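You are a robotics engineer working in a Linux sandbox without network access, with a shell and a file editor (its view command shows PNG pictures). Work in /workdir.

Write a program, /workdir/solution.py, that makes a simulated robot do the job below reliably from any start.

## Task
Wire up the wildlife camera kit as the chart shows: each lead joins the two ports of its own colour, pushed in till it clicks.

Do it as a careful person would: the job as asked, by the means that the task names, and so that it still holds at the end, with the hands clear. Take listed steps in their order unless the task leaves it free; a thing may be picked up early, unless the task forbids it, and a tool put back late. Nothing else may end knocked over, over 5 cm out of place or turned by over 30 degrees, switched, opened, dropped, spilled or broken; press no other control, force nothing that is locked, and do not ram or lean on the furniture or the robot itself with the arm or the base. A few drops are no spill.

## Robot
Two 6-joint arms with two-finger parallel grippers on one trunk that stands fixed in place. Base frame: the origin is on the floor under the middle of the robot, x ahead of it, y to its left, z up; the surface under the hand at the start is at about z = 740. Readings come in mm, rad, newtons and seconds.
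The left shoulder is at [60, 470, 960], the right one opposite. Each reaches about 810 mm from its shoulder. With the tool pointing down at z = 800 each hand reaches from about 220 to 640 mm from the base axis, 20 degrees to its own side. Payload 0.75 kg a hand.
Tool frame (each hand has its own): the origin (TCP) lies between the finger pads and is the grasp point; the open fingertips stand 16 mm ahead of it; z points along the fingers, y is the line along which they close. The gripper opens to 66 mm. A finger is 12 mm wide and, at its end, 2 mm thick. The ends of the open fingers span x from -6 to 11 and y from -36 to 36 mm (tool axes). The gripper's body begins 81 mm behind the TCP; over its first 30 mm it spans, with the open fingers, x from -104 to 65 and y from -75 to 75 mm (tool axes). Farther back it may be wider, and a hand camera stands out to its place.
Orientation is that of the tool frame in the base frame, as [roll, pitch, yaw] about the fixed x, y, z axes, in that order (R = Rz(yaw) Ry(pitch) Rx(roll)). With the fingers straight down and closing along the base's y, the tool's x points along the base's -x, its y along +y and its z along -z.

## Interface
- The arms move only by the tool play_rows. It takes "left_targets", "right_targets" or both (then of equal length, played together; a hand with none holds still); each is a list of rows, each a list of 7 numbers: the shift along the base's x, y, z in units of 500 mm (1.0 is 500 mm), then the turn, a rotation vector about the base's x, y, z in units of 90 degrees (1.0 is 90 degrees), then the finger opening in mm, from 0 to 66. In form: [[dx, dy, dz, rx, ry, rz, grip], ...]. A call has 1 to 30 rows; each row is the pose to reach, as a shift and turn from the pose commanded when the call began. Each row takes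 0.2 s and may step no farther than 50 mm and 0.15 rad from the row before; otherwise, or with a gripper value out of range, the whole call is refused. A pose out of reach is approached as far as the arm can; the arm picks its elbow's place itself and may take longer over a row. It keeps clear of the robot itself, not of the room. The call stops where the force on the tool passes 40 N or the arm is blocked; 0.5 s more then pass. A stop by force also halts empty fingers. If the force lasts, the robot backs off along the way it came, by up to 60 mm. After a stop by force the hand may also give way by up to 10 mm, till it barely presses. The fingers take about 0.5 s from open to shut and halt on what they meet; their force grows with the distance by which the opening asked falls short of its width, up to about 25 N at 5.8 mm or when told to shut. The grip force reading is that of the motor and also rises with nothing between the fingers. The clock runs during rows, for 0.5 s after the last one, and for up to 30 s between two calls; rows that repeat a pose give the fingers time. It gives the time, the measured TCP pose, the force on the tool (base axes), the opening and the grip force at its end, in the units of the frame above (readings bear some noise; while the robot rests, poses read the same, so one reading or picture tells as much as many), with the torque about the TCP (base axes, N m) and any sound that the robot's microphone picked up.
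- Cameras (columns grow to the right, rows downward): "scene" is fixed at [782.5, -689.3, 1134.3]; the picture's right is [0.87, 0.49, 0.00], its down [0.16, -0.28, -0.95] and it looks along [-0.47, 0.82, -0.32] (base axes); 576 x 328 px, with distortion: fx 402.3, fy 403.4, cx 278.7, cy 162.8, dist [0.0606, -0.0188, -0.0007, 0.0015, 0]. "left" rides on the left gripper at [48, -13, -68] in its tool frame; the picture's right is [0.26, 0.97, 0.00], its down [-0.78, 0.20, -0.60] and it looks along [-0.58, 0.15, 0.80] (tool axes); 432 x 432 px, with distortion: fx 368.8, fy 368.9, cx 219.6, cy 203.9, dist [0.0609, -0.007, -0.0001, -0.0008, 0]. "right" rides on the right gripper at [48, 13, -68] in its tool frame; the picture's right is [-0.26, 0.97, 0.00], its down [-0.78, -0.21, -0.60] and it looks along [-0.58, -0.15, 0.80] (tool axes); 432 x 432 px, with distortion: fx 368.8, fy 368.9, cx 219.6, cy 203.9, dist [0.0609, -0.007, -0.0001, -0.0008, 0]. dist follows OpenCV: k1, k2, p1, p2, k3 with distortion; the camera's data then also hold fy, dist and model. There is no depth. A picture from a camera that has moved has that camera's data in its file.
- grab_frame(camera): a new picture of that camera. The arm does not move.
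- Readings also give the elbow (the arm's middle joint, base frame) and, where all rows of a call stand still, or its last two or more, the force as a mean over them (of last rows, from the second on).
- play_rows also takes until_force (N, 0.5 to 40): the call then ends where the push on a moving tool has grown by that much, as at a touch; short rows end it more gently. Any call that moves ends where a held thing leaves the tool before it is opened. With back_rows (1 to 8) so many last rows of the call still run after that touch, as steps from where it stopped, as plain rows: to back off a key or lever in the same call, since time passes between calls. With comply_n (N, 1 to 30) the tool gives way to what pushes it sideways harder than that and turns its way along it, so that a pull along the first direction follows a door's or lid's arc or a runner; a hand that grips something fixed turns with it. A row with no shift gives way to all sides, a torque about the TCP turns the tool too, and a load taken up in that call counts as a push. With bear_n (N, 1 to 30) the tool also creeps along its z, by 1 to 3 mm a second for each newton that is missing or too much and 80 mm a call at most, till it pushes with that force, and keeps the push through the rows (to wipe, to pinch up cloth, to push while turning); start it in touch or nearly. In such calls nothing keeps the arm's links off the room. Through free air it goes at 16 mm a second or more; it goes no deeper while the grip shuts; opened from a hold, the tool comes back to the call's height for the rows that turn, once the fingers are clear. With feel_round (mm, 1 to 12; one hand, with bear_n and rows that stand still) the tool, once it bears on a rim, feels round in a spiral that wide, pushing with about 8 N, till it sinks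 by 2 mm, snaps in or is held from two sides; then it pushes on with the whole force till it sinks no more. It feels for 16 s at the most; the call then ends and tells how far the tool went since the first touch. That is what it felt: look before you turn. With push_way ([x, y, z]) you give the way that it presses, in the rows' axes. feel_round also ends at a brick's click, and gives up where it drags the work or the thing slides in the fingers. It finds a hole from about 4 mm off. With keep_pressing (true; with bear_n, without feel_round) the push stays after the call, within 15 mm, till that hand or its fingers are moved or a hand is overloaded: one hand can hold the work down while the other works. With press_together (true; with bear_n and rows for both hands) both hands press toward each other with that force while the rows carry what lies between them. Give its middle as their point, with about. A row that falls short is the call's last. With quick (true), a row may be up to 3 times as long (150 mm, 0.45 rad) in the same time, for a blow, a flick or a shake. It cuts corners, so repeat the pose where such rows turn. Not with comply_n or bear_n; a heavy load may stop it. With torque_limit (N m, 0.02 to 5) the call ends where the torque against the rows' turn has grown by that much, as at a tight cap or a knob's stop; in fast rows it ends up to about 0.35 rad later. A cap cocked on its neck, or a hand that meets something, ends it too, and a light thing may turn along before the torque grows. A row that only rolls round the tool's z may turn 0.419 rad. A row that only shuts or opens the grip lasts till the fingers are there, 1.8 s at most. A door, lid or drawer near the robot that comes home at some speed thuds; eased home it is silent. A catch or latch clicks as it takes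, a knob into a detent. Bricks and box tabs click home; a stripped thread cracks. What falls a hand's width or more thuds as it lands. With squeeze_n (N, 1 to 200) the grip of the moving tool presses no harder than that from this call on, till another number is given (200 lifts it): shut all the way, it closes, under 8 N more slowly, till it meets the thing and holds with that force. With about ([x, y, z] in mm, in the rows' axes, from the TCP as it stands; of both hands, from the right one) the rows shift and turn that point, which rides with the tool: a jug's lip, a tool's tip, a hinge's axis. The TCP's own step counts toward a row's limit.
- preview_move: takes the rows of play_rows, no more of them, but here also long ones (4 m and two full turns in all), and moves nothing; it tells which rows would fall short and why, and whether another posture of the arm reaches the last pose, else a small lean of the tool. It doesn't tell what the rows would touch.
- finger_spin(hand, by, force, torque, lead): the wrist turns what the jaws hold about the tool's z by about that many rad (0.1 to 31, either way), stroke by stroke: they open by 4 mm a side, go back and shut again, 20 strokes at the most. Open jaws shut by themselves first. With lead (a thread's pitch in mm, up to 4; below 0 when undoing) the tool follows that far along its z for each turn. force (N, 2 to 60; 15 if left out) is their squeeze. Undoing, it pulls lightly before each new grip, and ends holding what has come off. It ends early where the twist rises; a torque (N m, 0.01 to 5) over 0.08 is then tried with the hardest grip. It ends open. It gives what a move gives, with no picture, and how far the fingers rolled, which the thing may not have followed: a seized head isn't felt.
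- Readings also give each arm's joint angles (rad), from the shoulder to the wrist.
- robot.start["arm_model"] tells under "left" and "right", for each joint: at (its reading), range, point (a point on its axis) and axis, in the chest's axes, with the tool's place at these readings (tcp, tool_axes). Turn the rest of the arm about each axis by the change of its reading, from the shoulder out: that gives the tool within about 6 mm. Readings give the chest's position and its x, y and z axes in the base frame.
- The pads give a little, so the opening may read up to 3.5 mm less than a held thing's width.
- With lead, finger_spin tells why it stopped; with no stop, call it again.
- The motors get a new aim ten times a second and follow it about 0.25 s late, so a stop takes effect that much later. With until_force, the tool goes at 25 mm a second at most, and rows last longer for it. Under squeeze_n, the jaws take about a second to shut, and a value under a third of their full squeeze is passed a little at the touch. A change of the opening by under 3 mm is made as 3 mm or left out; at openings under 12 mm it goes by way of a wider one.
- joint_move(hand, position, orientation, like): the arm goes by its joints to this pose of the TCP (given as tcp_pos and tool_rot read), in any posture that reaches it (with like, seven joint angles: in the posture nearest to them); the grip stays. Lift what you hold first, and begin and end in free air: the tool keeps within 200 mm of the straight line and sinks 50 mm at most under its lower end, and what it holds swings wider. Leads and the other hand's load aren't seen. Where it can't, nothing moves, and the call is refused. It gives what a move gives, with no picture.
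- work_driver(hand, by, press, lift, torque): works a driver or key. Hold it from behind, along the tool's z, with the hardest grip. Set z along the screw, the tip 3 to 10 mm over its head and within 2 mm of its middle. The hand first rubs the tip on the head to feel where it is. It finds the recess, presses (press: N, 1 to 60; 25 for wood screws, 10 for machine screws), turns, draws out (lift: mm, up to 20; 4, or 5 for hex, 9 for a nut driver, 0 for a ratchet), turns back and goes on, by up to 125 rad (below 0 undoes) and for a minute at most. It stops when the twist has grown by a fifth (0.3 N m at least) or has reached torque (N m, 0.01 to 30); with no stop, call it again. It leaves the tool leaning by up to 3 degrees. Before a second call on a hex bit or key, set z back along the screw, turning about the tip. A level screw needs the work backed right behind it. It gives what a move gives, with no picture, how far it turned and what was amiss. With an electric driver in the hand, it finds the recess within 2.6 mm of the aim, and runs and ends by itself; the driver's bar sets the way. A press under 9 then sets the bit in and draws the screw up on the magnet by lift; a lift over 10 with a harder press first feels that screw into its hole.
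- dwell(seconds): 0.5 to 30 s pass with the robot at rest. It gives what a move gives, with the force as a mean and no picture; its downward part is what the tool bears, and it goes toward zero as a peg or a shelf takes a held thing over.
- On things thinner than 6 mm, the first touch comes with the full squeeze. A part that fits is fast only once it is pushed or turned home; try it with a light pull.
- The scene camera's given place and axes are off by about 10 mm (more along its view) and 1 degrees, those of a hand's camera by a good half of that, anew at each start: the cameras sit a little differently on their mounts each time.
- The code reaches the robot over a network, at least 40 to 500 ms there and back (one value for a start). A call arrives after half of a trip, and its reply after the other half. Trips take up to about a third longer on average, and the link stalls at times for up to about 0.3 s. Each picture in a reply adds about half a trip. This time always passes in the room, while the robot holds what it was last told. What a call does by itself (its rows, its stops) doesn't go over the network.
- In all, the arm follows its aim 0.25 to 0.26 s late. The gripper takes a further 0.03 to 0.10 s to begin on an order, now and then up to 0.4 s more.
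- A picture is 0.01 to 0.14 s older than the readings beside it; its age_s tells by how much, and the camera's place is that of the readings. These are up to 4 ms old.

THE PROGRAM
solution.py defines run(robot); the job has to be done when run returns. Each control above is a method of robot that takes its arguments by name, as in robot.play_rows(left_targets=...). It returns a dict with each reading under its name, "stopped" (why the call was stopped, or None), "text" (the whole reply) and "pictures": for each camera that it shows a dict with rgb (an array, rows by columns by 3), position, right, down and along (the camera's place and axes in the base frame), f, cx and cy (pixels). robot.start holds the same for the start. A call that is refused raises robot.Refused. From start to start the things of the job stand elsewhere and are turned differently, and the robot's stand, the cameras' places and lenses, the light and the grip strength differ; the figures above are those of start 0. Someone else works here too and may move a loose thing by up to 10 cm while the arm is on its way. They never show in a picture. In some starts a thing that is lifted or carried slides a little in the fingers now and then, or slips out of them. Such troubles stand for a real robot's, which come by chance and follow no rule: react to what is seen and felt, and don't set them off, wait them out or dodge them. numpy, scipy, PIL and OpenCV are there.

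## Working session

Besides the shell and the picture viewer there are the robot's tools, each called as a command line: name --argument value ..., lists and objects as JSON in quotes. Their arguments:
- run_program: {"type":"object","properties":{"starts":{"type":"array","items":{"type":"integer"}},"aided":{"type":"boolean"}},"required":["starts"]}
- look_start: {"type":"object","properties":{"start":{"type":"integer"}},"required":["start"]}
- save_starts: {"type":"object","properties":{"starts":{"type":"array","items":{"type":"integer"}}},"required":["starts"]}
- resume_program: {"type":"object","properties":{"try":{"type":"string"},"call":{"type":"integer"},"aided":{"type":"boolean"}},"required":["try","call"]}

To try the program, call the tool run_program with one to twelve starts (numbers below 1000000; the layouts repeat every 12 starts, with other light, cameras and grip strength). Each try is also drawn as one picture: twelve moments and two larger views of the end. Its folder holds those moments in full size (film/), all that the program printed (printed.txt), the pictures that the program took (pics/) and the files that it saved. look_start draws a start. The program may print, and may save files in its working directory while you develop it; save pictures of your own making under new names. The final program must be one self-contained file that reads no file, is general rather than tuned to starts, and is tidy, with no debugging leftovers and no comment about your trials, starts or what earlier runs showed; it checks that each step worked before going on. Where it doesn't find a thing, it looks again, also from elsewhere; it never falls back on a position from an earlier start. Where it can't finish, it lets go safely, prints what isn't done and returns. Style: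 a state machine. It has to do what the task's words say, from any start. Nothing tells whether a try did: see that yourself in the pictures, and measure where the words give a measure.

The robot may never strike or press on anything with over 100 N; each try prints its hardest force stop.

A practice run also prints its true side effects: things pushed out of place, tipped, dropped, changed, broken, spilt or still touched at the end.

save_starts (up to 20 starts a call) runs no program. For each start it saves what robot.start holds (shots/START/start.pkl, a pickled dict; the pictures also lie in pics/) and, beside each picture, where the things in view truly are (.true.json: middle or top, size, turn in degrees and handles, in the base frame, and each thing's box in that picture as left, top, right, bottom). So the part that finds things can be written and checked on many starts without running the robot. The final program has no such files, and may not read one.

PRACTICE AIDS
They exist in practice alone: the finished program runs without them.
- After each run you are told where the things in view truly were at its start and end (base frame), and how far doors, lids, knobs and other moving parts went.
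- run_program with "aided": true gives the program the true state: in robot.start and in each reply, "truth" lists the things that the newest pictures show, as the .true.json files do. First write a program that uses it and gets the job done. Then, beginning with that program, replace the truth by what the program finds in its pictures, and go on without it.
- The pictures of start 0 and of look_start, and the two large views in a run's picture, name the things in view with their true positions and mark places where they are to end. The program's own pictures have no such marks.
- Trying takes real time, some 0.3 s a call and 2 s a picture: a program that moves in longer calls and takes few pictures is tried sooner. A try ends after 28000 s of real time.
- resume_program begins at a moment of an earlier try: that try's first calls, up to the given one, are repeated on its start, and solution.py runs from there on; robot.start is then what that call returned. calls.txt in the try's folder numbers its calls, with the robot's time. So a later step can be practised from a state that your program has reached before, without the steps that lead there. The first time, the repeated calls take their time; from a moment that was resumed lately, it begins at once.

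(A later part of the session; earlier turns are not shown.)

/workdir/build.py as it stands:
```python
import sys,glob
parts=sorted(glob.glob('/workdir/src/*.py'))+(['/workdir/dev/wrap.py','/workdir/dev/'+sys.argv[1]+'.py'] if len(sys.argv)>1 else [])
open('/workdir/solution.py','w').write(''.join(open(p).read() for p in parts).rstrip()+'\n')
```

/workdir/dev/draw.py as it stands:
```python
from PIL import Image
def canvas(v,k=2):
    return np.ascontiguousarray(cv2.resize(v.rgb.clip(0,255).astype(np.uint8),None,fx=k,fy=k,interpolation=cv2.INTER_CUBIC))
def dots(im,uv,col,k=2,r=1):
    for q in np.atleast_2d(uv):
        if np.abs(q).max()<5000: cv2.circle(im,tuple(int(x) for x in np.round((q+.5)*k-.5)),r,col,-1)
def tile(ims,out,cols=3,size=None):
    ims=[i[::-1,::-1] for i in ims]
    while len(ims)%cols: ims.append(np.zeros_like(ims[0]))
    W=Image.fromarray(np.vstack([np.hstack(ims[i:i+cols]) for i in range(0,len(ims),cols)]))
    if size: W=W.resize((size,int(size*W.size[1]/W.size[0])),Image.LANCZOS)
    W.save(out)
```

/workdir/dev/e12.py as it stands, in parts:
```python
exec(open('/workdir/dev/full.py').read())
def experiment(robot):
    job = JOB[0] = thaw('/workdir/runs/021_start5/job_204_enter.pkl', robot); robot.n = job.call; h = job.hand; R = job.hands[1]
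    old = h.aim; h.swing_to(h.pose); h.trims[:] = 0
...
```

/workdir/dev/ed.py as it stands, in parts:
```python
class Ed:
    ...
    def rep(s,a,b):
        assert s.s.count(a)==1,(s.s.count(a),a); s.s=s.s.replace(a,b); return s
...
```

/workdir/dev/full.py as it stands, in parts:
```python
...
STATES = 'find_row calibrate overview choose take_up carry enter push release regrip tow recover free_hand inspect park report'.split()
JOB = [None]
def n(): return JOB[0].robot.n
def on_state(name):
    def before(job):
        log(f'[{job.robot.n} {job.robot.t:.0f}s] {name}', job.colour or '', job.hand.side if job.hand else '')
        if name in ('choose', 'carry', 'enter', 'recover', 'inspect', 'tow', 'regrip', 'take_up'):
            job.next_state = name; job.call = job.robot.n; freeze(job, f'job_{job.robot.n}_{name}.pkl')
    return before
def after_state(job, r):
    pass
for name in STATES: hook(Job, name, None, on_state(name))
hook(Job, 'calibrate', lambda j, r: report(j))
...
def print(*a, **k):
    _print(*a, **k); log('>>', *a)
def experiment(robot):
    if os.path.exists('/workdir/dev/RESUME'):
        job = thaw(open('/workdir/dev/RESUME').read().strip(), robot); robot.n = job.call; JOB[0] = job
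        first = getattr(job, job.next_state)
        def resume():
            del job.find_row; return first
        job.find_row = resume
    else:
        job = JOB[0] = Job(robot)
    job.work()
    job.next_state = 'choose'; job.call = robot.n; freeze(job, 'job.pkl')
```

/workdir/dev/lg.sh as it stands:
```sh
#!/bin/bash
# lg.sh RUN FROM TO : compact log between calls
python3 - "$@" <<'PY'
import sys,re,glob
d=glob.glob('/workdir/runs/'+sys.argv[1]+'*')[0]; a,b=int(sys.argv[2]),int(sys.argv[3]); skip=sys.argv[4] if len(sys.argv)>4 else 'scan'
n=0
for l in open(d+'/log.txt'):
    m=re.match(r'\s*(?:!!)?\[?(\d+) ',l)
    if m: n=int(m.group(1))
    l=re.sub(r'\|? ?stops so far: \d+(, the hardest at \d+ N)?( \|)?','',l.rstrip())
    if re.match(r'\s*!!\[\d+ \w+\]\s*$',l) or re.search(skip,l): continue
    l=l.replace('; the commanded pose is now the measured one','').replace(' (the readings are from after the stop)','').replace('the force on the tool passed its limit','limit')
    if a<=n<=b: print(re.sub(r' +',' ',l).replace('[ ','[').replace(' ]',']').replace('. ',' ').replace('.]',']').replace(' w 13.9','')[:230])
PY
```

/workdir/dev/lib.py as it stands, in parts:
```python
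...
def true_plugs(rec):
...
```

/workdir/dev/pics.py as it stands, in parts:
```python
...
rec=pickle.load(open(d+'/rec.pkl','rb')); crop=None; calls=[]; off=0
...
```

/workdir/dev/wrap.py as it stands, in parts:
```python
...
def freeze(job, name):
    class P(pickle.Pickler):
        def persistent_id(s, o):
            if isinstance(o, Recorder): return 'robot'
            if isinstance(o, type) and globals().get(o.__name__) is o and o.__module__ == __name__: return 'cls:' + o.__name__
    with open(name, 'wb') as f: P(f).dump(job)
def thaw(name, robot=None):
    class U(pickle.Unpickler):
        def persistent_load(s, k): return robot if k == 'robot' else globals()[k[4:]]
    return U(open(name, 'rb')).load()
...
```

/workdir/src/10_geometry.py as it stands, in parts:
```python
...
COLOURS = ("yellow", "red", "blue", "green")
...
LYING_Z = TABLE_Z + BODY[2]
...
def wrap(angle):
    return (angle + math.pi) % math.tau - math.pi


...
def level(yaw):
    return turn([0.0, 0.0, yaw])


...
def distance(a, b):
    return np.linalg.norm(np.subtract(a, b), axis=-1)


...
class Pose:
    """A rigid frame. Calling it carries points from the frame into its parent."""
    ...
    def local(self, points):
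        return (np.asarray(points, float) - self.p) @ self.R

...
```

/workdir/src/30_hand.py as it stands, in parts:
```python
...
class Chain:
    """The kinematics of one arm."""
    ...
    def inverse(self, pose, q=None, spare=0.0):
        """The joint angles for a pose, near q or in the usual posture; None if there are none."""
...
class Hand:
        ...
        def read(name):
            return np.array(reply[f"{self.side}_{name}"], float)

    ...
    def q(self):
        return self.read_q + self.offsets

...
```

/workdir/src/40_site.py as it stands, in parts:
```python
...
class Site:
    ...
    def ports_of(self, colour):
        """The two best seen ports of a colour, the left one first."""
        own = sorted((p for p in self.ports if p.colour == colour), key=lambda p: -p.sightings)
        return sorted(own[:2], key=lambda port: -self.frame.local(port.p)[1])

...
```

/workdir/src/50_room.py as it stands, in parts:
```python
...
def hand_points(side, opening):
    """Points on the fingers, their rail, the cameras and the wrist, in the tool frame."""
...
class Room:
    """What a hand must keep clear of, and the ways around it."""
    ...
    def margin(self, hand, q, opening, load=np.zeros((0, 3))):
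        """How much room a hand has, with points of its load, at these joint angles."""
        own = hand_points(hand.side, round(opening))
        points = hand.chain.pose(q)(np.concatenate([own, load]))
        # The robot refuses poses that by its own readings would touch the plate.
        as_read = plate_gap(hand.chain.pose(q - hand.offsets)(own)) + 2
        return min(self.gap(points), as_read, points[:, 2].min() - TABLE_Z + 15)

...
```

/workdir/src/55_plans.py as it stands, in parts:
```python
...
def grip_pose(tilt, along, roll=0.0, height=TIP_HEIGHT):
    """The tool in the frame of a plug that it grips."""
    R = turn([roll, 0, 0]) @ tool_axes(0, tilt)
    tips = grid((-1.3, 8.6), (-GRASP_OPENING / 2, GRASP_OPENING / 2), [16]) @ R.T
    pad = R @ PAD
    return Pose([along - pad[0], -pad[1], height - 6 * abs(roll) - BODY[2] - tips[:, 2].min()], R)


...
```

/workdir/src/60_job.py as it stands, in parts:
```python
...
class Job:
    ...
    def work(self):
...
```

```bash
cd /workdir; dev/lg.sh 024_start0 0 3000 'scan|tip |track|sight|hold|\] (enter|push|release|carry)' | cut -c1-200 | head -150
```

```text
[0 0s] find_row
[10 11s] calibrate
yaw 45.29 y[236.4 307 776]x1 r[325.4 218.5 776.2]x5 y[400.9 143.8 775.9]x4 r[433.7 111.3 776]x3 b[466 79.2 776.2]x4 g[498.9 46.9 776]x3 b[577.8 -31.2 776]x3 g[666.9 -119.4 775.9]x4
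left off [-5 6.6 -5.9 -14.4 5.2 -22.6] mnt [-5.7 0.7 9.8] [-4.1 3.4 4.1] bloom 0.11 slack [0.8 1.1 0.8 1.1 1.1 1.4]
right off [7 5.3 -1.5 0.1 -35.2 42.4] mnt [8.4 9.3 8.5] [8.3 1.8 -1.3] bloom 0.21 slack [0.9 0.8 0.8 1.3 1.1 0.9]
[36 63s] overview right
 plugs {'yellow': ['[238.6 111.9 748.9]h131', '[514.9 -192.6 747.4]h-48'], 'red': ['[268 234.9 748.1]h127', '[472.6 2.7 748.7]h-50'], 'blue': ['[230.3 22.1 748.9]h136', '[455.8 -192 747.8]h-44'], 'gre
[50 97s] choose left
[50 97s] tow green left
 64 tow None
>> Setback in tow: no hand can get at the green lead
[64 272s] recover green right
[64 272s] free_hand green right
[64 272s] choose green right
[77 333s] tow green right
 92 tow None
>> Setback in tow: no hand can get at the green lead
[92 512s] recover green left
[92 512s] free_hand green left
[92 512s] choose green left
[107 579s] tow green right
 122 tow None
>> Setback in tow: no hand can get at the green lead
[122 753s] recover green left
[122 753s] free_hand green left
[122 753s] choose green left
[137 820s] tow green right
 152 tow None
>> Setback in tow: no hand can get at the green lead
[152 978s] recover green left
[152 978s] free_hand green left
[152 978s] choose green left
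[167 1043s] tow green right
 182 tow None
>> Setback in tow: no hand can get at the green lead
[182 1178s] recover green left
[182 1178s] free_hand green left
[182 1178s] choose green left
[197 1244s] tow green right
 212 tow None
>> Setback in tow: no hand can get at the green lead
[212 1384s] recover green left
[212 1384s] free_hand green left
[212 1384s] choose green left
[227 1451s] tow green right
 242 tow None
>> Setback in tow: no hand can get at the green lead
[242 1592s] recover green left
[242 1592s] free_hand green left
[242 1592s] choose green left
[257 1659s] tow green right
 272 tow None
>> Setback in tow: no hand can get at the green lead
[272 1820s] recover green left
[272 1820s] free_hand green left
[272 1820s] choose green left
 pick red left [472.9 2.6 748.8]h-50 grip [-3.3 -1.3 14.2]r[2 159.6 11.2] port [325.4 218.5 776.2] cost 3.5
[272 1820s] take_up red left
 283 grasped [2.1 -0 14.3]r[0 -159.8 0] w 14.1 wanted [1.8 -0.7 14.5]r[-2 -159.6 -11.2]
 entry [0 0] 2.1
 !![324 play_rows] heard: snap
 328 released [-15 0 0]r[0 0 0] True
[328 1920s] choose red left
[342 1945s] tow red right
 359 tow ('left', '[209.1 172.9 758.8]r[-173.5 26.4 26.2]', '[333.9 52 758.8]r[-167.4 46 25.3]', '[271.1 89.3 747.5]h149')
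 !![375 play_rows] stopped in row 7 (left hand): limit at 47 N
>> Setback in tow: the left hand was stopped: stopped in row 7 (left hand): limit at 47 N
[375 2024s] recover red left
[375 2024s] free_hand red left
[378 2028s] choose red left
[395 2067s] tow red right
 412 tow ('left', '[261.7 111.4 758.5]r[180 -2.2 -0]', '[397 36.3 758.5]r[176.4 -35.6 -0]', '[271.1 89.3 747.5]h157')
 !![428 play_rows] stopped in row 7 (left hand): limit at 52 N
>> Setback in tow: the left hand was stopped: stopped in row 7 (left hand): limit at 52 N
[428 2146s] recover red left
[428 2146s] free_hand red left
[431 2150s] choose red left
 pick red left [241.7 55.3 749.1]h-161 grip [-8.3 -0 13.5]r[0 160 0] port [433.7 111.3 776] cost 4.5
[436 2168s] take_up red left
 445 grasped [-3.1 0 16.7]r[0 -159.5 0] w 14.1 wanted [-3.2 0 15.5]r[0 -160 0]
 entry [0 0] 4.2
 !![473 play_rows] heard: snap
 477 released [-15 0 0]r[0 0 0] True
[477 2232s] choose red left
 pick yellow right [514.9 -194.4 747.4]h-48 grip [-9.9 -0 13.7]r[0 150 0] port [400.9 143.8 775.9] cost 1.3
[477 2232s] take_up yellow left
 489 grasped [-2.8 0 15.1]r[0 -150.2 0] wanted [-1.7 0 16.8]r[0 -150 0]
[500 2272s] recover yellow right
[502 2277s] free_hand yellow right
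[505 2281s] choose yellow right
 pick yellow left [332.3 75.9 748.3]h86 grip [-6.6 -0 12.8]r[0 170 0] port [236.4 307 776] cost 5.1
[509 2288s] take_up yellow right
 520 grasped [-3.8 -0 13.8]r[0 -170.2 0] w 14.0 wanted [-4.3 0 13.7]r[0 -170 0]
 entry [30 15] 4.7
 !![550 play_rows] heard: snap
 554 released [-15 0 0]r[30 0 0] True
[554 2361s] choose yellow left
[556 2364s] tow yellow left
 562 tow ('left', '[226.1 114.7 758]r[92.1 -144.5 -18.2]', '[297.4 51.4 758]r[143.6 -85.9 -10.8]', '[273.9 86.6 747.5]h118')
>> Setback in tow: the fingers missed the yellow cable
[571 2398s] recover yellow left
[571 2398s] free_hand yellow left
[574 2402s] choose yellow left
[577 2407s] tow yellow left
 579 tow ('left', '[228 118.6 758]r[88.6 -147 -18.5]', '[297.9 52.4 758]r[144.6 -84.1 -10.6]', '[273.9 86.6 747.5]h120')
>> Setback in tow: the fingers missed the yellow cable
[588 2432s] recover yellow left
[588 2432s] free_hand yellow left
[591 2436s] choose yellow left
[594 2441s] tow yellow left
 596 tow ('left', '[229.7 125 758]r[96.2 -141.4 -17.8]', '[296.7 54.9 758]r[144.8 -83.8 -10.5]', '[273.9 86.6 747.5]h120')
>> Setback in tow: the fingers missed the yellow cable
[605 2467s] recover yellow left
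[605 2467s] free_hand yellow left
[608 2471s] choose yellow left
[610 2474s] tow yellow left
 612 tow ('left', '[229.5 122.5 758]r[92.7 -144.1 -18.1]', '[300.2 -15.7 758]r[138.1 -95.3 -12]', '[281.3 23 747.5]h111')
>> Setback in tow: the fingers missed the yellow cable
[621 2500s] recover yellow left
[621 2500s] free_hand yellow left
[624 2504s] choose yellow left
[626 2506s] tow yellow left
 628 tow ('left', '[231.9 133.6 758]r[106.5 -132.8 -16.7]', '[295.3 58.7 758]r[145.4 -82.5 -10.4]', '[273.9 86.6 747.5]h121')
>> Setback in tow: the fingers missed the yellow cable
[637 2531s] recover yellow left
[637 2531s] free_hand yellow left
[640 2535s] choose yellow left
[642 2538s] tow yellow left
 644 tow ('left', '[221.7 135 758]r[107.6 -131.8 -16.6]', '[295.7 56.3 758]r[144.5 -84.2 -10.6]', '[273.9 86.6 747.5]h120')
>> Setback in tow: the fingers missed the yellow cable
[653 2564s] recover yellow left
[653 2564s] free_hand yellow left
[656 2568s] choose yellow left
 pick blue right [230.1 21.5 747.3]h138 grip [-9.9 -0 13.7]r[0 150 0] port [466 79.2 776.2] cost 0.7
[656 2568s] take_up blue left
 667 grasped [-2 0 16.8]r[0 -149.9 0] w 14.0 wanted [-1.7 0 16.8]r[0 -150 0]
 entry [0 0] 0.0
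 !![691 play_rows] heard: snap
 695 released [-15 0 0]r[0 0 0] True
[695 2629s] choose blue right
 pick blue right [473.3 -210.3 747.9]h-62 grip [-9.9 -0 13.7]r[0 150 0] port [577.8 -31.2 776] cost 0.7
[697 2632s] take_up blue right
 706 grasped [-2 0 17]r[0 -150.3 0] wanted [-1.7 0 16.8]r[0 -150 0]
 entry [0 0] 0.0
 !![731 play_rows] heard: snap
 735 released [-15 0 0]r[0 0 0] True
[735 2693s] choose blue right
[735 2693s] tow green right
 750 tow None
>> Setback in tow: no hand can get at the green lead
```

```bash
cd /workdir; ls runs/024_start0 | head -100 | tr '\n' ' '; ls runs; ls shots | tr '\n' ' '; cat dev/lib.py; cat dev/pics.py; cat dev/ed.py
```

```text
calls.txt film film.png job.pkl job_1005_recover.pkl job_1008_choose.pkl job_1011_tow.pkl job_1022_recover.pkl job_1025_choose.pkl job_1028_tow.pkl job_1039_recover.pkl job_1042_choose.pkl job_1044_tow.pkl job_1055_recover.pkl job_1058_choose.pkl job_1061_tow.pkl job_1072_recover.pkl job_1075_choose.pkl job_1078_tow.pkl job_107_tow.pkl job_1089_recover.pkl job_1092_choose.pkl job_1092_inspect.pkl job_1107_choose.pkl job_122_choose.pkl job_122_recover.pkl job_137_tow.pkl job_152_choose.pkl job_152_recover.pkl job_167_tow.pkl job_182_choose.pkl job_182_recover.pkl job_197_tow.pkl job_212_choose.pkl job_212_recover.pkl job_227_tow.pkl job_242_choose.pkl job_242_recover.pkl job_257_tow.pkl job_272_choose.pkl job_272_recover.pkl job_272_take_up.pkl job_285_carry.pkl job_288_enter.pkl job_328_choose.pkl job_342_tow.pkl job_375_recover.pkl job_378_choose.pkl job_395_tow.pkl job_428_recover.pkl job_431_choose.pkl job_436_take_up.pkl job_447_carry.pkl job_451_enter.pkl job_477_choose.pkl job_477_take_up.pkl job_491_carry.pkl job_500_recover.pkl job_505_choose.pkl job_509_take_up.pkl job_50_choose.pkl job_50_tow.pkl job_522_carry.pkl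 job_526_enter.pkl job_554_choose.pkl job_556_tow.pkl job_571_recover.pkl job_574_choose.pkl job_577_tow.pkl job_588_recover.pkl job_591_choose.pkl job_594_tow.pkl job_605_recover.pkl job_608_choose.pkl job_610_tow.pkl job_621_recover.pkl job_624_choose.pkl job_626_tow.pkl job_637_recover.pkl job_640_choose.pkl job_642_tow.pkl job_64_choose.pkl job_64_recover.pkl job_653_recover.pkl job_656_choose.pkl job_656_take_up.pkl job_669_carry.pkl job_676_enter.pkl job_695_choose.pkl job_697_take_up.pkl job_708_carry.pkl job_716_enter.pkl job_735_choose.pkl job_735_tow.pkl job_750_choose.pkl job_750_recover.pkl job_765_tow.pkl job_77_tow.pkl job_780_choose.pkl job_780_recover.pkl 002_start1
003_start5
004_start5
006_start0
006_start18
006_start3
007_start5
008_start0
009_start1
009_start10
009_start11
009_start2
009_start3
009_start4
009_start5
009_start6
009_start7
009_start8
009_start9
010_start0
011_start5
012_start5
013_start5
014_start5
015_start5
016_start5
017_start5
018_start5
019_start5
020_start5
021_start5
022_start5
023_start5
024_start0
024_start5
0 1 10 11 12 13 14 15 16 17 18 19 2 20 21 22 23 24 25 26 27 28 29 3 30 31 4 5 6 7 8 9 import glob
for f in sorted(glob.glob('/workdir/src/*.py'))+['/workdir/dev/wrap.py','/workdir/dev/draw.py']: exec(compile(open(f).read(),f,'exec'))
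def true_plugs(rec):
    plugs={}; leads={}
    for n,kw,r in rec:
        for t in r.get('truth',[]):
            if 'plug' in t['name']: plugs[(t['name'].split()[0],tuple(np.round(t['centre'])))]=t
            if 'lead' in t['name']: leads[t['name'].split()[0]]=t
    out=[]
    for (c,_),t in plugs.items():
        a=np.radians(t['yaw']); u=np.array([np.cos(a),np.sin(a),0])
        if u@(np.array(t['centre'])-leads[c]['centre'])<0: u=-u
        out.append((c,np.array(t['centre'])-u*(PIN[c]-10)/2,math.atan2(u[1],u[0])))
    return out
def views_of(rec,job):
    out=[]; H={h.side:h for h in job.hands}; last=rec[0][2]
    for i,(n,kw,r) in enumerate(rec):
        if 'left_tcp_pos' in r: last=r
        if n=='grab_frame':
            v=View(r['pictures'][kw['camera']]); v.hand=H[kw['camera']]; v.read_q=v.hand.chain.solve(v.pose@v.hand.read_mount.inverse(),np.array(last[kw['camera']+'_joint angles'])[JOINTS])[0]; v.hand.place(v); v.call=i; v.width=last[kw['camera']+'_width']; out.append(v)
    return out
import sys,glob,pickle
from PIL import Image,ImageDraw
# pics.py RUN COLS SIZE calls... [crop=x0,y0,x1,y1]
d=glob.glob('/workdir/runs/'+sys.argv[1]+'*')[0]; cols,size=int(sys.argv[2]),int(sys.argv[3])
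rec=pickle.load(open(d+'/rec.pkl','rb')); crop=None; calls=[]; off=0
for a in sys.argv[4:]:
    if a.startswith('crop='): crop=tuple(map(int,a[5:].split(',')))
    elif a.startswith('off='): off=int(a[4:])
    else: calls.append(int(a))
W=Image.new('RGB',(size*cols,size*((len(calls)+cols-1)//cols)))
for i,c in enumerate(calls):
    n,kw,r=rec[c-off]; im=Image.fromarray(r['pictures'][kw['camera']]['rgb'][...,:3]).rotate(180)
    if crop: im=im.crop(crop)
    im=im.resize((size,size),Image.LANCZOS); ImageDraw.Draw(im).text((3,3),f"{c} {kw['camera']}",fill=(255,0,255)); W.paste(im,((i%cols)*size,(i//cols)*size))
W.save('/tmp/a.png')
class Ed:
    def __init__(s,name):
        import glob; s.p=(glob.glob('/workdir/src/'+name+'*') or ['/workdir/dev/'+name])[0]; s.s=open(s.p).read()
    def rep(s,a,b):
        assert s.s.count(a)==1,(s.s.count(a),a); s.s=s.s.replace(a,b); return s
    def span(s,a,z,b):
        assert s.s.count(a)==1,(s.s.count(a),a); i=s.s.index(a); j=s.s.index(z,i+1) if z else len(s.s); s.s=s.s[:i]+b+s.s[j:]; return s
    def __enter__(s): return s
    def __exit__(s,t,*a):
        if t is None: open(s.p,'w').write(s.s)
```

```bash
cd /workdir; python3 dev/sheet.py 2>&1 | head -3; cat dev/sheet.py; cat dev/draw.py; ls shots/0 shots/0/pics; python3 - <<'E'
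import json
for s in range(12):
    t=json.load(open(f'/workdir/shots/{s}/pics/000_scene.true.json'))
    if s==0: print(json.dumps(t)[:1500])
E
```

```text
Traceback (most recent call last):
  File "/workdir/dev/sheet.py", line 14, in <module>
    sheet(sys.argv[4:],sys.argv[1],int(sys.argv[2]),int(sys.argv[3]))
import sys,glob
from PIL import Image,ImageDraw
def sheet(files,out,cols=4,size=432,flip=True):
    rows=(len(files)+cols-1)//cols
    W=Image.new('RGB',(size*cols,size*rows))
    for i,f in enumerate(files):
        im=Image.open(f).convert('RGB')
        if flip and im.size[0]==im.size[1]: im=im.rotate(180)
        im=im.resize((size,int(size*im.size[1]/im.size[0])),Image.LANCZOS)
        ImageDraw.Draw(im).text((3,3),f.split('/')[-1],fill=(255,0,255))
        W.paste(im,((i%cols)*size,(i//cols)*size))
    W.save(out)
if __name__=='__main__':
    sheet(sys.argv[4:],sys.argv[1],int(sys.argv[2]),int(sys.argv[3]))
from PIL import Image
def canvas(v,k=2):
    return np.ascontiguousarray(cv2.resize(v.rgb.clip(0,255).astype(np.uint8),None,fx=k,fy=k,interpolation=cv2.INTER_CUBIC))
def dots(im,uv,col,k=2,r=1):
    for q in np.atleast_2d(uv):
        if np.abs(q).max()<5000: cv2.circle(im,tuple(int(x) for x in np.round((q+.5)*k-.5)),r,col,-1)
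def tile(ims,out,cols=3,size=None):
    ims=[i[::-1,::-1] for i in ims]
    while len(ims)%cols: ims.append(np.zeros_like(ims[0]))
    W=Image.fromarray(np.vstack([np.hstack(ims[i:i+cols]) for i in range(0,len(ims),cols)]))
    if size: W=W.resize((size,int(size*W.size[1]/W.size[0])),Image.LANCZOS)
    W.save(out)
shots/0:
pics
start.pkl

shots/0/pics:
000_left.json
000_left.png
000_left.true.json
000_right.json
000_right.png
000_right.true.json
000_scene.json
000_scene.png
000_scene.true.json
{"time_s": 0.0, "things": [{"name": "blue lead", "centre": [337.0, -89.0, 744.0], "corners": [[432.0, -180.0, 747.0], [432.0, -180.0, 747.0], [242.0, 3.0, 747.0], [242.0, 3.0, 747.0]], "top_z": 748.0, "box": [232, 199, 260, 259]}, {"name": "blue plug", "centre": [224.0, 20.0, 747.0], "size": [15.0, 15.0, 54.0], "yaw": -47.0, "tilt": 90, "foot_top_z": [740.0, 755.0], "box": [228, 191, 236, 201]}, {"name": "blue plug", "centre": [450.0, -197.0, 747.0], "size": [15.0, 15.0, 54.0], "yaw": -44.0, "tilt": 90, "foot_top_z": [740.0, 755.0], "box": [257, 258, 269, 279]}, {"name": "yellow lead", "centre": [371.0, -44.0, 743.0], "corners": [[493.0, -180.0, 747.0], [250.0, 91.0, 747.0], [250.0, 91.0, 747.0], [493.0, -180.0, 747.0]], "top_z": 748.0, "box": [256, 187, 290, 269]}, {"name": "yellow plug", "centre": [228.0, 116.0, 747.0], "size": [15.0, 15.0, 70.0], "yaw": -55.0, "tilt": 90, "foot_top_z": [740.0, 755.0], "box": [252, 177, 259, 189]}, {"name": "yellow plug", "centre": [515.0, -204.0, 747.0], "size": [15.0, 15.0, 70.0], "yaw": -48.0, "tilt": 90, "foot_top_z": [740.0, 755.0], "box": [287, 269, 302, 298]}, {"name": "red lead", "centre": [365.0, 113.0, 744.0], "corners": [[453.0, 15.0, 747.0], [278.0, 213.0, 747.0], [278.0, 213.0, 747.0], [453.0, 15.0, 747.0]], "top_z": 748.0, "box": [289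, 175, 318, 218]}, {"name": "red plug", "centre": [258.0, 239.0, 747.0], "size": [15.0, 15.0, 70.0], "yaw": -53.0, "tilt": 90, "foot_top_z": [740.0, 755.0], "box": [286, 166, 292, 177]}, {"name": 
```

View /workdir/runs/024_start0/film.png

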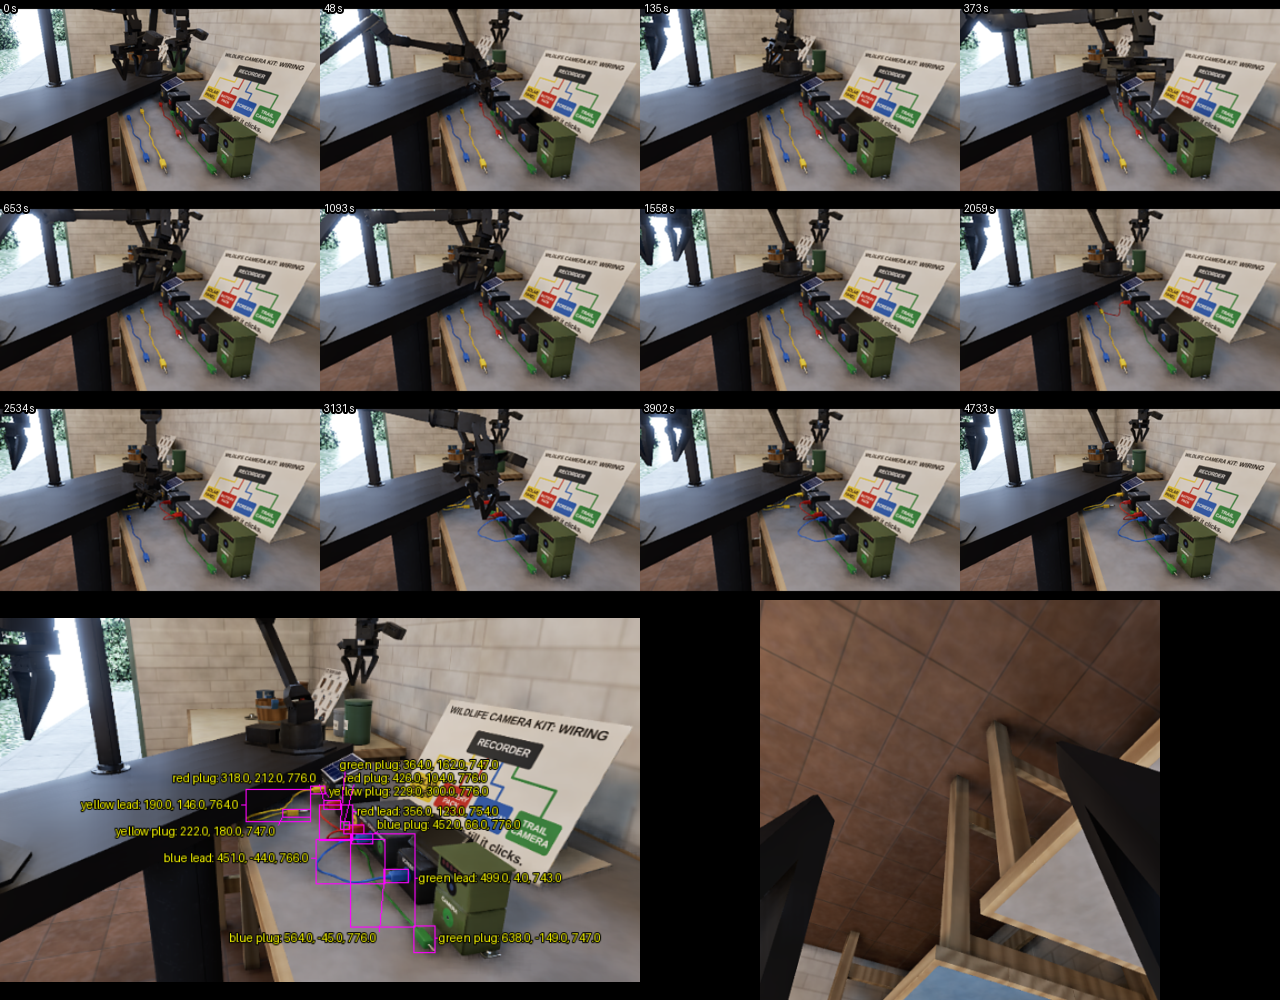

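```bash
cd /workdir; cat > dev/c1.py <<'E'
exec(open('/workdir/dev/lib.py').read())
import glob
def load(s):
    d=glob.glob(f'/workdir/runs/00[89]_start{s}')[0]
    return thaw(d+'/job.pkl'), pickle.load(open(d+'/rec.pkl','rb'))
if __name__=='__main__':
  for s in range(12):
    try: job,rec=load(s)
    except Exception as e: print(s,'ERR',e); continue
    site=job.site; fr=site.frame
    mid=fr.local(np.mean([p.p for p in site.row],0))
    print(s,'yaw %.0f'%math.degrees(site.yaw),'ends',site.ports_of('yellow')[0].p[:2],site.ports_of('green')[1].p[:2])
    P=true_plugs(rec)
    print('   ',' '.join(f"{c[0]}{p[:2].round().astype(int)}d{fr.local(p)[0]:.0f}s{fr.local(p)[1]-mid[1]:.0f}h{math.degrees(wrap(h-site.yaw)):.0f}" for c,p,h in sorted(P,key=lambda t:t[0])))
E
python3 dev/c1.py
```

```text
0 yaw 45 ends [235.9 306. ] [ 666.6 -119.2]
    b[225  19]d-212s107h88 b[ 449 -196]d-207s-203h-89 g[364 159]d-14s107h77 g[ 637 -147]d-41s-303h-95 r[264 231]d-34s228h82 r[468  -2]d-56s-81h-101 y[234 108]d-143s163h80 y[ 508 -197]d-166s-246h-93
1 yaw 45 ends [243.2 308.8] [ 669.2 -122.4]
    b[244  17]d-205s93h87 b[ 465 -202]d-201s-217h-90 g[263 203]d-60s213h86 g[568 -72]d-37s-197h-91 r[282 116]d-108s138h91 r[ 500 -104]d-108s-173h-94 y[291  47]d-150s82h84 y[ 584 -240]d-143s-328h-90
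2 yaw 45 ends [239.2 374.7] [663.5 -54.2]
    b[251  82]d-197s84h86 b[ 471 -137]d-195s-226h-90 g[256 239]d-84s192h102 g[514 -64]d-113s-205h-98 r[219 196]d-140s188h52 r[476  17]d-83s-121h-94 y[420 -27]d-154s-112h-110 y[215 324]d-53s281h69
3 ERR [Errno 2] No such file or directory: '/workdir/runs/009_start3/job.pkl'
4 yaw -1 ends [478.4 243.2] [ 469.1 -360.9]
    b[279  95]d-197s150h86 b[ 272 -215]d-199s-160h-90 g[404 130]d-72s187h96 g[ 415 -277]d-55s-220h-93 r[370  31]d-105s87h93 r[ 375 -279]d-96s-222h-92 y[339 270]d-140s326h71 y[ 436 -129]d-37s-72h-72
5 yaw 0 ends [477.5 252.5] [ 479.8 -354.3]
    b[260 119]d-218s169h87 b[ 260 -191]d-219s-141h-90 g[415 176]d-63s226h87 g[ 443 -233]d-36s-183h-90 r[377 105]d-101s155h91 r[ 378 -205]d-101s-155h-94 y[270 232]d-208s282h93 y[ 338 -172]d-141s-122h-80
6 yaw -0 ends [475.2 348.4] [ 475.  -255.9]
    b[274  93]d-201s45h86 b[ 269 -217]d-206s-265h-91 g[407 243]d-68s195h82 g[ 397 -167]d-78s-215h-95 r[450 209]d-25s161h91 r[ 450 -101]d-26s-149h-93 y[278 320]d-197s272h90 y[326 -87]d-149s-135h-84
7 ERR [Errno 2] No such file or directory: '/workdir/runs/009_start7/job.pkl'
8 yaw 45 ends [273.9 271.6] [ 700.4 -159.7]
    b[261   1]d-199s119h90 b[ 493 -206]d-180s-190h-87 g[208 225]d-79s315h89 g[526 -35]d-36s-92h-88 r[268 130]d-103s206h91 r[487 -90]d-102s-104h-93 y[261  82]d-142s177h82 y[ 546 -213]d-147s-233h-92
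9 yaw 0 ends [481.5 248.6] [ 481.9 -355.1]
    b[266 191]d-216s243h87 b[ 269 -119]d-213s-67h-89 g[443  30]d-39s82h80 g[ 421 -379]d-61s-327h-97 r[401 225]d-81s277h88 r[382 -85]d-100s-33h-97 y[308  80]d-173s132h86 y[ 329 -330]d-153s-278h-88
10 ERR [Errno 2] No such file or directory: '/workdir/runs/009_start10/job.pkl'
11 yaw -0 ends [435.4 150.2] [ 432.4 -454.3]
    b[253  24]d-182s174h84 b[ 242 -285]d-191s-135h-92 g[405  52]d-30s203h83 g[ 404 -358]d-28s-207h-94 r[ 323 -114]d-111s36h92 r[ 328 -424]d-105s-274h-93 y[275 155]d-160s305h85 y[ 286 -255]d-147s-105h-89
```

```bash
cd /workdir; cat > dev/rr.py <<'E'
import sys,glob,pickle,numpy as np
np.set_printoptions(suppress=True,precision=1,linewidth=200)
# rr.py RUN FROM TO [off]: readings of the moving hand
d=glob.glob('/workdir/runs/'+sys.argv[1]+'*')[0]; rec=pickle.load(open(d+'/rec.pkl','rb')); off=int(sys.argv[4]) if len(sys.argv)>4 else 0
for i in range(int(sys.argv[2]),int(sys.argv[3])+1):
    n,kw,r=rec[i-off]
    if n=='grab_frame': print(i,'pic',kw['camera']); continue
    s=kw.get('hand') or ('left' if 'left_targets' in kw else 'right')
    rows=kw.get(s+'_targets',[])
    print(i,s[0],len(rows),np.array(r[s+'_tcp_pos']),'F',np.array(r[s+'_contact_force']),'w',r[s+'_width'],r.get('heard') or '',(r['stopped'] or '')[:60])
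E
python3 dev/rr.py 024_start0 359 378; python3 dev/rr.py 024_start0 562 572; python3 dev/pics.py 024_start0 3 420 556 558 562 577 579 594
```

```text
359 pic right
360 r 30 [ 311.  -444.6 1071. ] F [4.2 1.3 3.1] w 65.9  
361 r 7 [ 253.5 -452.3 1051.1] F [4.7 0.2 2.3] w 65.9  
362 r 0 [ 252.8 -452.4 1050.3] F [ 1.1 -1.   1.9] w 65.9  
363 l 30 [280.6 114.9 894.4] F [-3.7  4.8 -1. ] w 24.6  
364 l 17 [217.7 167.9 800.1] F [-0.7  0.3  1.9] w 24.6  
365 l 3 [207.1 170.4 773.2] F [ 1.6 -1.6  1.9] w 24.6  
366 l 2 [206.4 170.8 765.6] F [ 0.8 -1.1  2.6] w 24.6  
367 l 2 [205.9 171.1 762.9] F [ 0.  -1.3  3. ] w 24.6  
368 l 2 [206.  169.5 760.5] F [-2.5  4.   2.8] w 24.6  
369 l 2 [206.5 169.5 759.1] F [-0.3  1.5  4.9] w 24.4  
370 l 2 [206.5 169.4 759.1] F [ 0.4 -0.5 10.1] w 24.5  
371 l 2 [206.6 169.4 759.1] F [-1.1  0.7 14.9] w 24.6  
372 l 2 [207.  168.8 759.4] F [-3.1  3.1  0.1] w 24.6  
373 l 3 [207.2 168.7 759.6] F [-2.5  1.7  0.4] w 2.7  
374 l 2 [206.6 169.4 779.8] F [ 2.2 -4.8 -4.5] w 2.7  
375 l 8 [316.8 107.9 759.6] F [2.  2.1 2.1] w 2.8  stopped in row 7 (left hand): the force on the tool passed i
376 l 2 [316.6 108.2 759.7] F [-5.2  8.1  0.5] w 2.7  
377 l 3 [317.1 103.8 760.6] F [ 1.8 -0.8 -1.7] w 25.1  
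378 l 3 [330.6  86.4 797.1] F [ 0.   0.5 -4.6] w 24.6  
562 pic left
563 l 10 [231.9 107.7 801.7] F [ 0.9 -1.4  2.3] w 25.3  
564 l 3 [222.2 112.3 771.9] F [ 1.4 -1.4  2.6] w 25.3  
565 l 2 [221.4 112.  765. ] F [ 0.8 -1.6  2.8] w 25.3  
566 l 2 [222.  114.2 760.9] F [-0.2 -0.4  2.3] w 25.3  
567 l 2 [222.6 113.7 760.4] F [-3.7  7.5  6.1] w 24.6  
568 l 2 [223.  113.4 760.3] F [-3.5  8.4 11.3] w 24.1  
569 l 2 [223.1 113.4 760.1] F [-5.5 11.3 16.9] w 23.7  
570 l 2 [222.9 113.5 760.1] F [ 0.2 -0.1  5.8] w 23.9  
571 l 3 [223.3 113.2 760.1] F [ 2.  -2.5  0. ] w 0.0  
572 l 2 [223.4 113.2 760.1] F [0.9 0.1 0. ] w 0.0  
```

View /tmp/a.png

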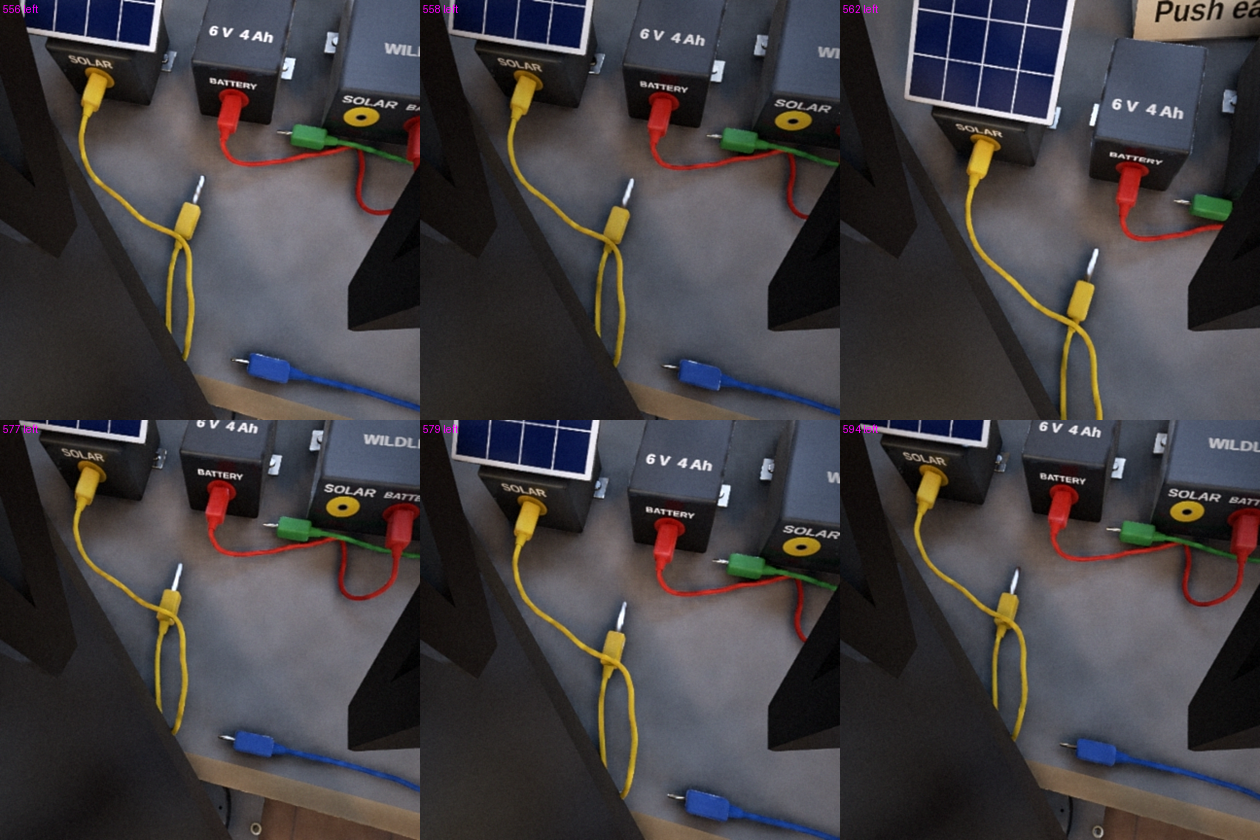

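```bash
cd /workdir; python3 - <<'E'
exec(open('dev/ed.py').read())
with Ed('full.py') as e:
    e.rep("JOB = [None]\n","JOB = [None]\nLIMITS = dict(setbacks=9, sim=1300, cpu=900, stop=None)\nclass Watchdog(Exception): pass\nCOUNT = [0]\n")
    e.rep("            job.next_state = name; job.call = job.robot.n; freeze(job, f'job_{job.robot.n}_{name}.pkl')\n",
"""            job.next_state = name; job.call = job.robot.n; freeze(job, f'job_{job.robot.n}_{name}.pkl')
        COUNT[0] += name == 'recover'
        if name == 'choose' and (COUNT[0] >= LIMITS['setbacks'] or job.robot.t > LIMITS['sim'] or time.process_time() > LIMITS['cpu']) or name == LIMITS['stop']:
            raise Watchdog
""")
    e.rep("    job.work()\n","    try: job.work()\n    except Watchdog: print('watchdog')\n")
open('dev/survey.py','w').write("exec(open('/workdir/dev/full.py').read())\nLIMITS['stop']='choose'\n")
E
cat dev/e12.py | head -5; python3 build.py survey
```

```text
exec(open('/workdir/dev/full.py').read())
def experiment(robot):
    job = JOB[0] = thaw('/workdir/runs/021_start5/job_204_enter.pkl', robot); robot.n = job.call; h = job.hand; R = job.hands[1]
    old = h.aim; h.swing_to(h.pose); h.trims[:] = 0
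    out = [f'aim offset {old.way_to(h.aim)} now {job.tip}']
```

run_program --starts '[3,7,10]' --aided true

```text
start 3: the program ran to its end; ended at 65 s after 44 calls; force stops 0; side effects: none; picture: runs/025_start3/film.png
truly, at the start (base frame, mm): blue lead middle [309.0, 36.0, 744.0]; blue plug middle [424.0, 142.0, 747.0], turned -141.0 degrees; yellow lead middle [465.0, 12.0, 744.0]; yellow plug middle [596.0, 182.0, 747.0], turned -134.0 degrees; yellow plug middle [337.0, -160.0, 748.0], turned -129.0 degrees; red lead middle [332.0, -45.0, 744.0]; red plug middle [456.0, 64.0, 747.0], turned -137.0 degrees; green lead middle [382.0, -88.0, 743.0]; green plug middle [529.0, 55.0, 747.0], turned -139.0 degrees; green plug middle [231.0, -227.0, 747.0], turned -138.0 degrees; wiring chart middle [608.0, -397.0, 873.0], turned -141.0 degrees
truly, at the end (base frame, mm): blue lead middle [309.0, 36.0, 744.0]; blue plug middle [424.0, 142.0, 747.0], turned -141.0 degrees; yellow lead middle [465.0, 12.0, 744.0]; yellow plug middle [596.0, 182.0, 747.0], turned -134.0 degrees; yellow plug middle [337.0, -160.0, 748.0], turned -129.0 degrees; red lead middle [332.0, -45.0, 744.0]; red plug middle [456.0, 64.0, 747.0], turned -137.0 degrees; green lead middle [382.0, -88.0, 743.0]; green plug middle [529.0, 55.0, 747.0], turned -139.0 degrees; green plug middle [231.0, -227.0, 747.0], turned -138.0 degrees; wiring chart middle [608.0, -397.0, 873.0], turned -141.0 degrees
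watchdog
calls 44 sim 65 real 52 s cpu 5

start 7: the program ran to its end; ended at 79 s after 46 calls; force stops 0; side effects: none; picture: runs/025_start7/film.png
truly, at the start (base frame, mm): blue lead middle [318.0, -77.0, 744.0]; blue plug middle [204.0, 31.0, 747.0], turned -47.0 degrees; blue plug middle [432.0, -185.0, 747.0], turned -43.0 degrees; yellow lead middle [373.0, -76.0, 743.0]; yellow plug middle [227.0, 81.0, 747.0], turned -53.0 degrees; yellow plug middle [520.0, -233.0, 747.0], turned -47.0 degrees; red lead middle [361.0, 8.0, 744.0]; red plug middle [241.0, 121.0, 747.0], turned -38.0 degrees; red plug middle [476.0, -110.0, 747.0], turned -47.0 degrees; green lead middle [435.0, -14.0, 743.0]; green plug middle [316.0, 157.0, 747.0], turned 125.0 degrees; green plug middle [550.0, -187.0, 747.0], turned 109.0 degrees; wiring chart middle [613.0, 373.0, 873.0], turned -40.0 degrees
truly, at the end (base frame, mm): blue lead middle [318.0, -77.0, 744.0]; blue plug middle [204.0, 31.0, 747.0], turned -47.0 degrees; blue plug middle [432.0, -185.0, 747.0], turned -43.0 degrees; yellow lead middle [373.0, -76.0, 743.0]; yellow plug middle [227.0, 81.0, 747.0], turned -53.0 degrees; yellow plug middle [520.0, -233.0, 747.0], turned -47.0 degrees; red lead middle [361.0, 8.0, 744.0]; red plug middle [241.0, 121.0, 747.0], turned -38.0 degrees; red plug middle [476.0, -110.0, 747.0], turned -47.0 degrees; green lead middle [435.0, -14.0, 743.0]; green plug middle [316.0, 157.0, 747.0], turned 125.0 degrees; green plug middle [550.0, -187.0, 747.0], turned 109.0 degrees
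watchdog
calls 46 sim 78 real 59 s cpu 6

start 10: the program ran to its end; ended at 76 s after 46 calls; force stops 0; side effects: none; picture: runs/025_start10/film.png
truly, at the start (base frame, mm): blue lead middle [387.0, -132.0, 744.0]; blue plug middle [268.0, -30.0, 747.0], turned -44.0 degrees; blue plug middle [505.0, -235.0, 747.0], turned -41.0 degrees; yellow lead middle [307.0, 87.0, 743.0]; yellow plug middle [407.0, -99.0, 747.0], turned -66.0 degrees; red lead middle [347.0, 51.0, 745.0]; red plug middle [455.0, -72.0, 747.0], turned -17.0 degrees; green lead middle [436.0, 12.0, 743.0]; green plug middle [313.0, 179.0, 747.0], turned -60.0 degrees; green plug middle [559.0, -154.0, 747.0], turned -57.0 degrees; wiring chart middle [687.0, 309.0, 873.0], turned -44.0 degrees
truly, at the end (base frame, mm): blue lead middle [387.0, -132.0, 744.0]; blue plug middle [268.0, -30.0, 747.0], turned -44.0 degrees; blue plug middle [505.0, -235.0, 747.0], turned -41.0 degrees; yellow lead middle [307.0, 87.0, 743.0]; yellow plug middle [201.0, 268.0, 747.0], turned -63.0 degrees; yellow plug middle [407.0, -99.0, 747.0], turned -66.0 degrees; red lead middle [347.0, 51.0, 745.0]; red plug middle [228.0, 165.0, 747.0], turned -65.0 degrees; red plug middle [455.0, -72.0, 747.0], turned -17.0 degrees; green lead middle [436.0, 12.0, 743.0]; green plug middle [313.0, 179.0, 747.0], turned -60.0 degrees; green plug middle [559.0, -154.0, 747.0], turned -57.0 degrees
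watchdog
calls 46 sim 75 real 57 s cpu 5
```

```bash
cd /workdir; cat > dev/c1.py <<'E'
exec(open('/workdir/dev/lib.py').read())
import glob
def load(s):
    d=glob.glob(f'/workdir/runs/025_start{s}' if s in (3,7,10) else f'/workdir/runs/00[89]_start{s}')[0]
    job=thaw(d+'/job.pkl'); rec=pickle.load(open(d+'/rec.pkl','rb'))
    for h in job.hands: h.chain=Chain(rec[0][2],h.side)
    for p in job.site.ports: p.plug=None; p.clicked=False
    job.plugs={c:[] for c in COLOURS}
    for c,p,h in true_plugs(rec):
        if all(distance(p,q.p)>20 for q in job.plugs[c]): job.plugs[c].append(Pose([p[0],p[1],LYING_Z],level(h)))
    return job, rec
E
cat > dev/c2.py <<'E'
exec(open('/workdir/dev/c1.py').read())
for s in (3,7,10):
    job,rec=load(s); site=job.site; fr=site.frame
    mid=fr.local(np.mean([p.p for p in site.row],0))
    print(s,'yaw %.0f'%math.degrees(site.yaw),'ends',site.ports_of('yellow')[0].p[:2],site.ports_of('green')[1].p[:2])
    print('   ',' '.join(f"{c[0]}{p.p[:2].round().astype(int)}d{fr.local(p.p)[0]:.0f}s{fr.local(p.p)[1]-mid[1]:.0f}h{math.degrees(wrap(p.heading-site.yaw)):.0f}" for c in COLOURS for p in job.plugs[c]))
h=job.hands[0]; room=Room(site); tool=job.plugs['green'][0]@grip_pose(.3,-3)
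t=time.time()
for _ in range(200): q=h.chain.inverse(tool)
print('ik',(time.time()-t)*5); t=time.time()
for _ in range(200): room.margin(h,q,25)
print('margin',(time.time()-t)*5, len(hand_points('left',25)))
print(h.chain.points,h.chain.axes,h.chain.rest,np.round(h.chain.low,2).tolist(),np.round(h.chain.high,2).tolist())
E
python3 dev/c2.py; cat runs/025_start*/log.txt | grep -E "plugs|yaw" | cut -c1-330
```

```text
3 yaw -45 ends [660.3 122.4] [ 235.9 -309.7]
    y[589 175]d-87s288h91 y[ 343 -152]d-33s-117h-84 r[449  57]d-105s106h88 r[ 216 -148]d-127s-203h-97 b[422 141]d-182s147h84 b[195 -70]d-197s-162h-92 g[527  54]d-46s159h86 g[ 232 -226]d-61s-247h-93
7 yaw 44 ends [239.6 301.3] [ 663.6 -130.5]
    y[233  73]d-165s143h83 y[ 513 -226]d-174s-266h-91 r[249 115]d-124s162h98 r[ 469 -103]d-119s-148h-91 b[205  30]d-215s131h89 b[ 431 -184]d-204s-178h-87 g[317 155]d-47s143h81 g[ 549 -185]d-120s-263h-115
10 yaw 44 ends [233.1 302.7] [ 656.1 -129.5]
    y[403 -90]d-153s-98h-110 y[206 259]d-50s289h73 r[445 -69]d-108s-113h-61 r[232 156]d-103s197h71 b[269 -31]d-208s37h92 b[ 503 -234]d-182s-272h-85 g[314 177]d-30s155h76 g[ 558 -152]d-86s-252h-101
ik 1.6168010234832764
yaw 44.41 y[233.1 302.7 776. ]x1 r[320.1 214.1 775.9]x3 y[394.4 138.2 776. ]x5 r[426.6 105.2 776. ]x3 b[458.5  72.5 776. ]x3 g[490.9  39.4 775.9]x4 b[569.  -40.  775.9]x2 g[ 656.1 -129.5  776.3]x4
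   plugs {'yellow': ['[206.6 260.7 748.3]h130', '[398.5 -94.  747.7]h-51'], 'red': ['[233.3 157.1 747.2]h133', '[445.7 -67.6 747.6]h-55'], 'blue': ['[265.7 -31.9 747.4]h138', '[ 499.2 -237.1  747.9]h-42'], 'green': ['[311.8 175.5 747.5]h126', '[ 553.8 -156.4  747.5]h-53']} ['green', 'yellow', 'red', 'blue']
yaw -44.52 y[660.3 122.4 776. ]x4 r[572.6  33.4 776.1]x3 y[498.6 -41.9 776. ]x5 r[466.4 -74.7 776. ]x3 b[ 434.4 -107.3  776. ]x4 g[ 402.1 -140.2  775.9]x5 b[ 323.9 -218.8  776.3]x3 g[ 235.9 -309.7  775.7]x1
   plugs {'yellow': ['[593.  175.4 748.6]h52', '[ 348.5 -153.8  748.8]h-130'], 'red': ['[452.3  57.8 748.3]h41', '[ 221.4 -150.3  747.9]h-139'], 'blue': ['[426.  141.2 748.5]h44', '[201.1 -70.4 749.2]h-137'], 'green': ['[532.1  54.1 748.5]h50', '[ 238.5 -228.5  748.2]h-135']} ['yellow', 'green', 'red', 'blue']
yaw 44.49 y[239.6 301.3 776. ]x1 r[327.2 211.9 776.2]x3 y[401.5 136.5 776. ]x5 r[433.8 103.6 776. ]x4 b[465.9  71.  775.9]x5 g[498.4  38.3 775.7]x3 b[576.  -41.3 776.1]x4 g[ 663.6 -130.5  776.2]x3
   plugs {'yellow': ['[238.7  71.2 747.2]h132', '[ 516.3 -229.9  747.5]h-48'], 'red': ['[253.6 111.7 748.2]h137', '[ 472.7 -107.2  748.4]h-49'], 'blue': ['[210.4  27.1 748.9]h136', '[ 433.5 -186.6  747.4]h-44'], 'green': ['[323.7 151.2 747.3]h123', '[ 551.8 -188.9  747.5]h-55']} ['green', 'red', 'yellow', 'blue']Traceback (most recent call last):
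  File "/workdir/dev/c2.py", line 11, in <module>
    for _ in range(200): room.margin(h,q,25)
                         ~~~~~~~~~~~^^^^^^^^
  File "/workdir/src/50_room.py", line 75, in margin
    points = hand.chain.pose(q)(np.concatenate([own, load]))
             ~~~~~~~~~~~~~~~^^^
  File "/workdir/src/30_hand.py", line 43, in pose
    return self.forward(q)[0]
           ~~~~~~~~~~~~^^^
  File "/workdir/src/30_hand.py", line 35, in forward
    for point, axis, angle in zip(self.points, self.axes, q - self.rest):
                                                          ~~^~~~~~~~~~~
TypeError: unsupported operand type(s) for -: 'NoneType' and 'float'
```

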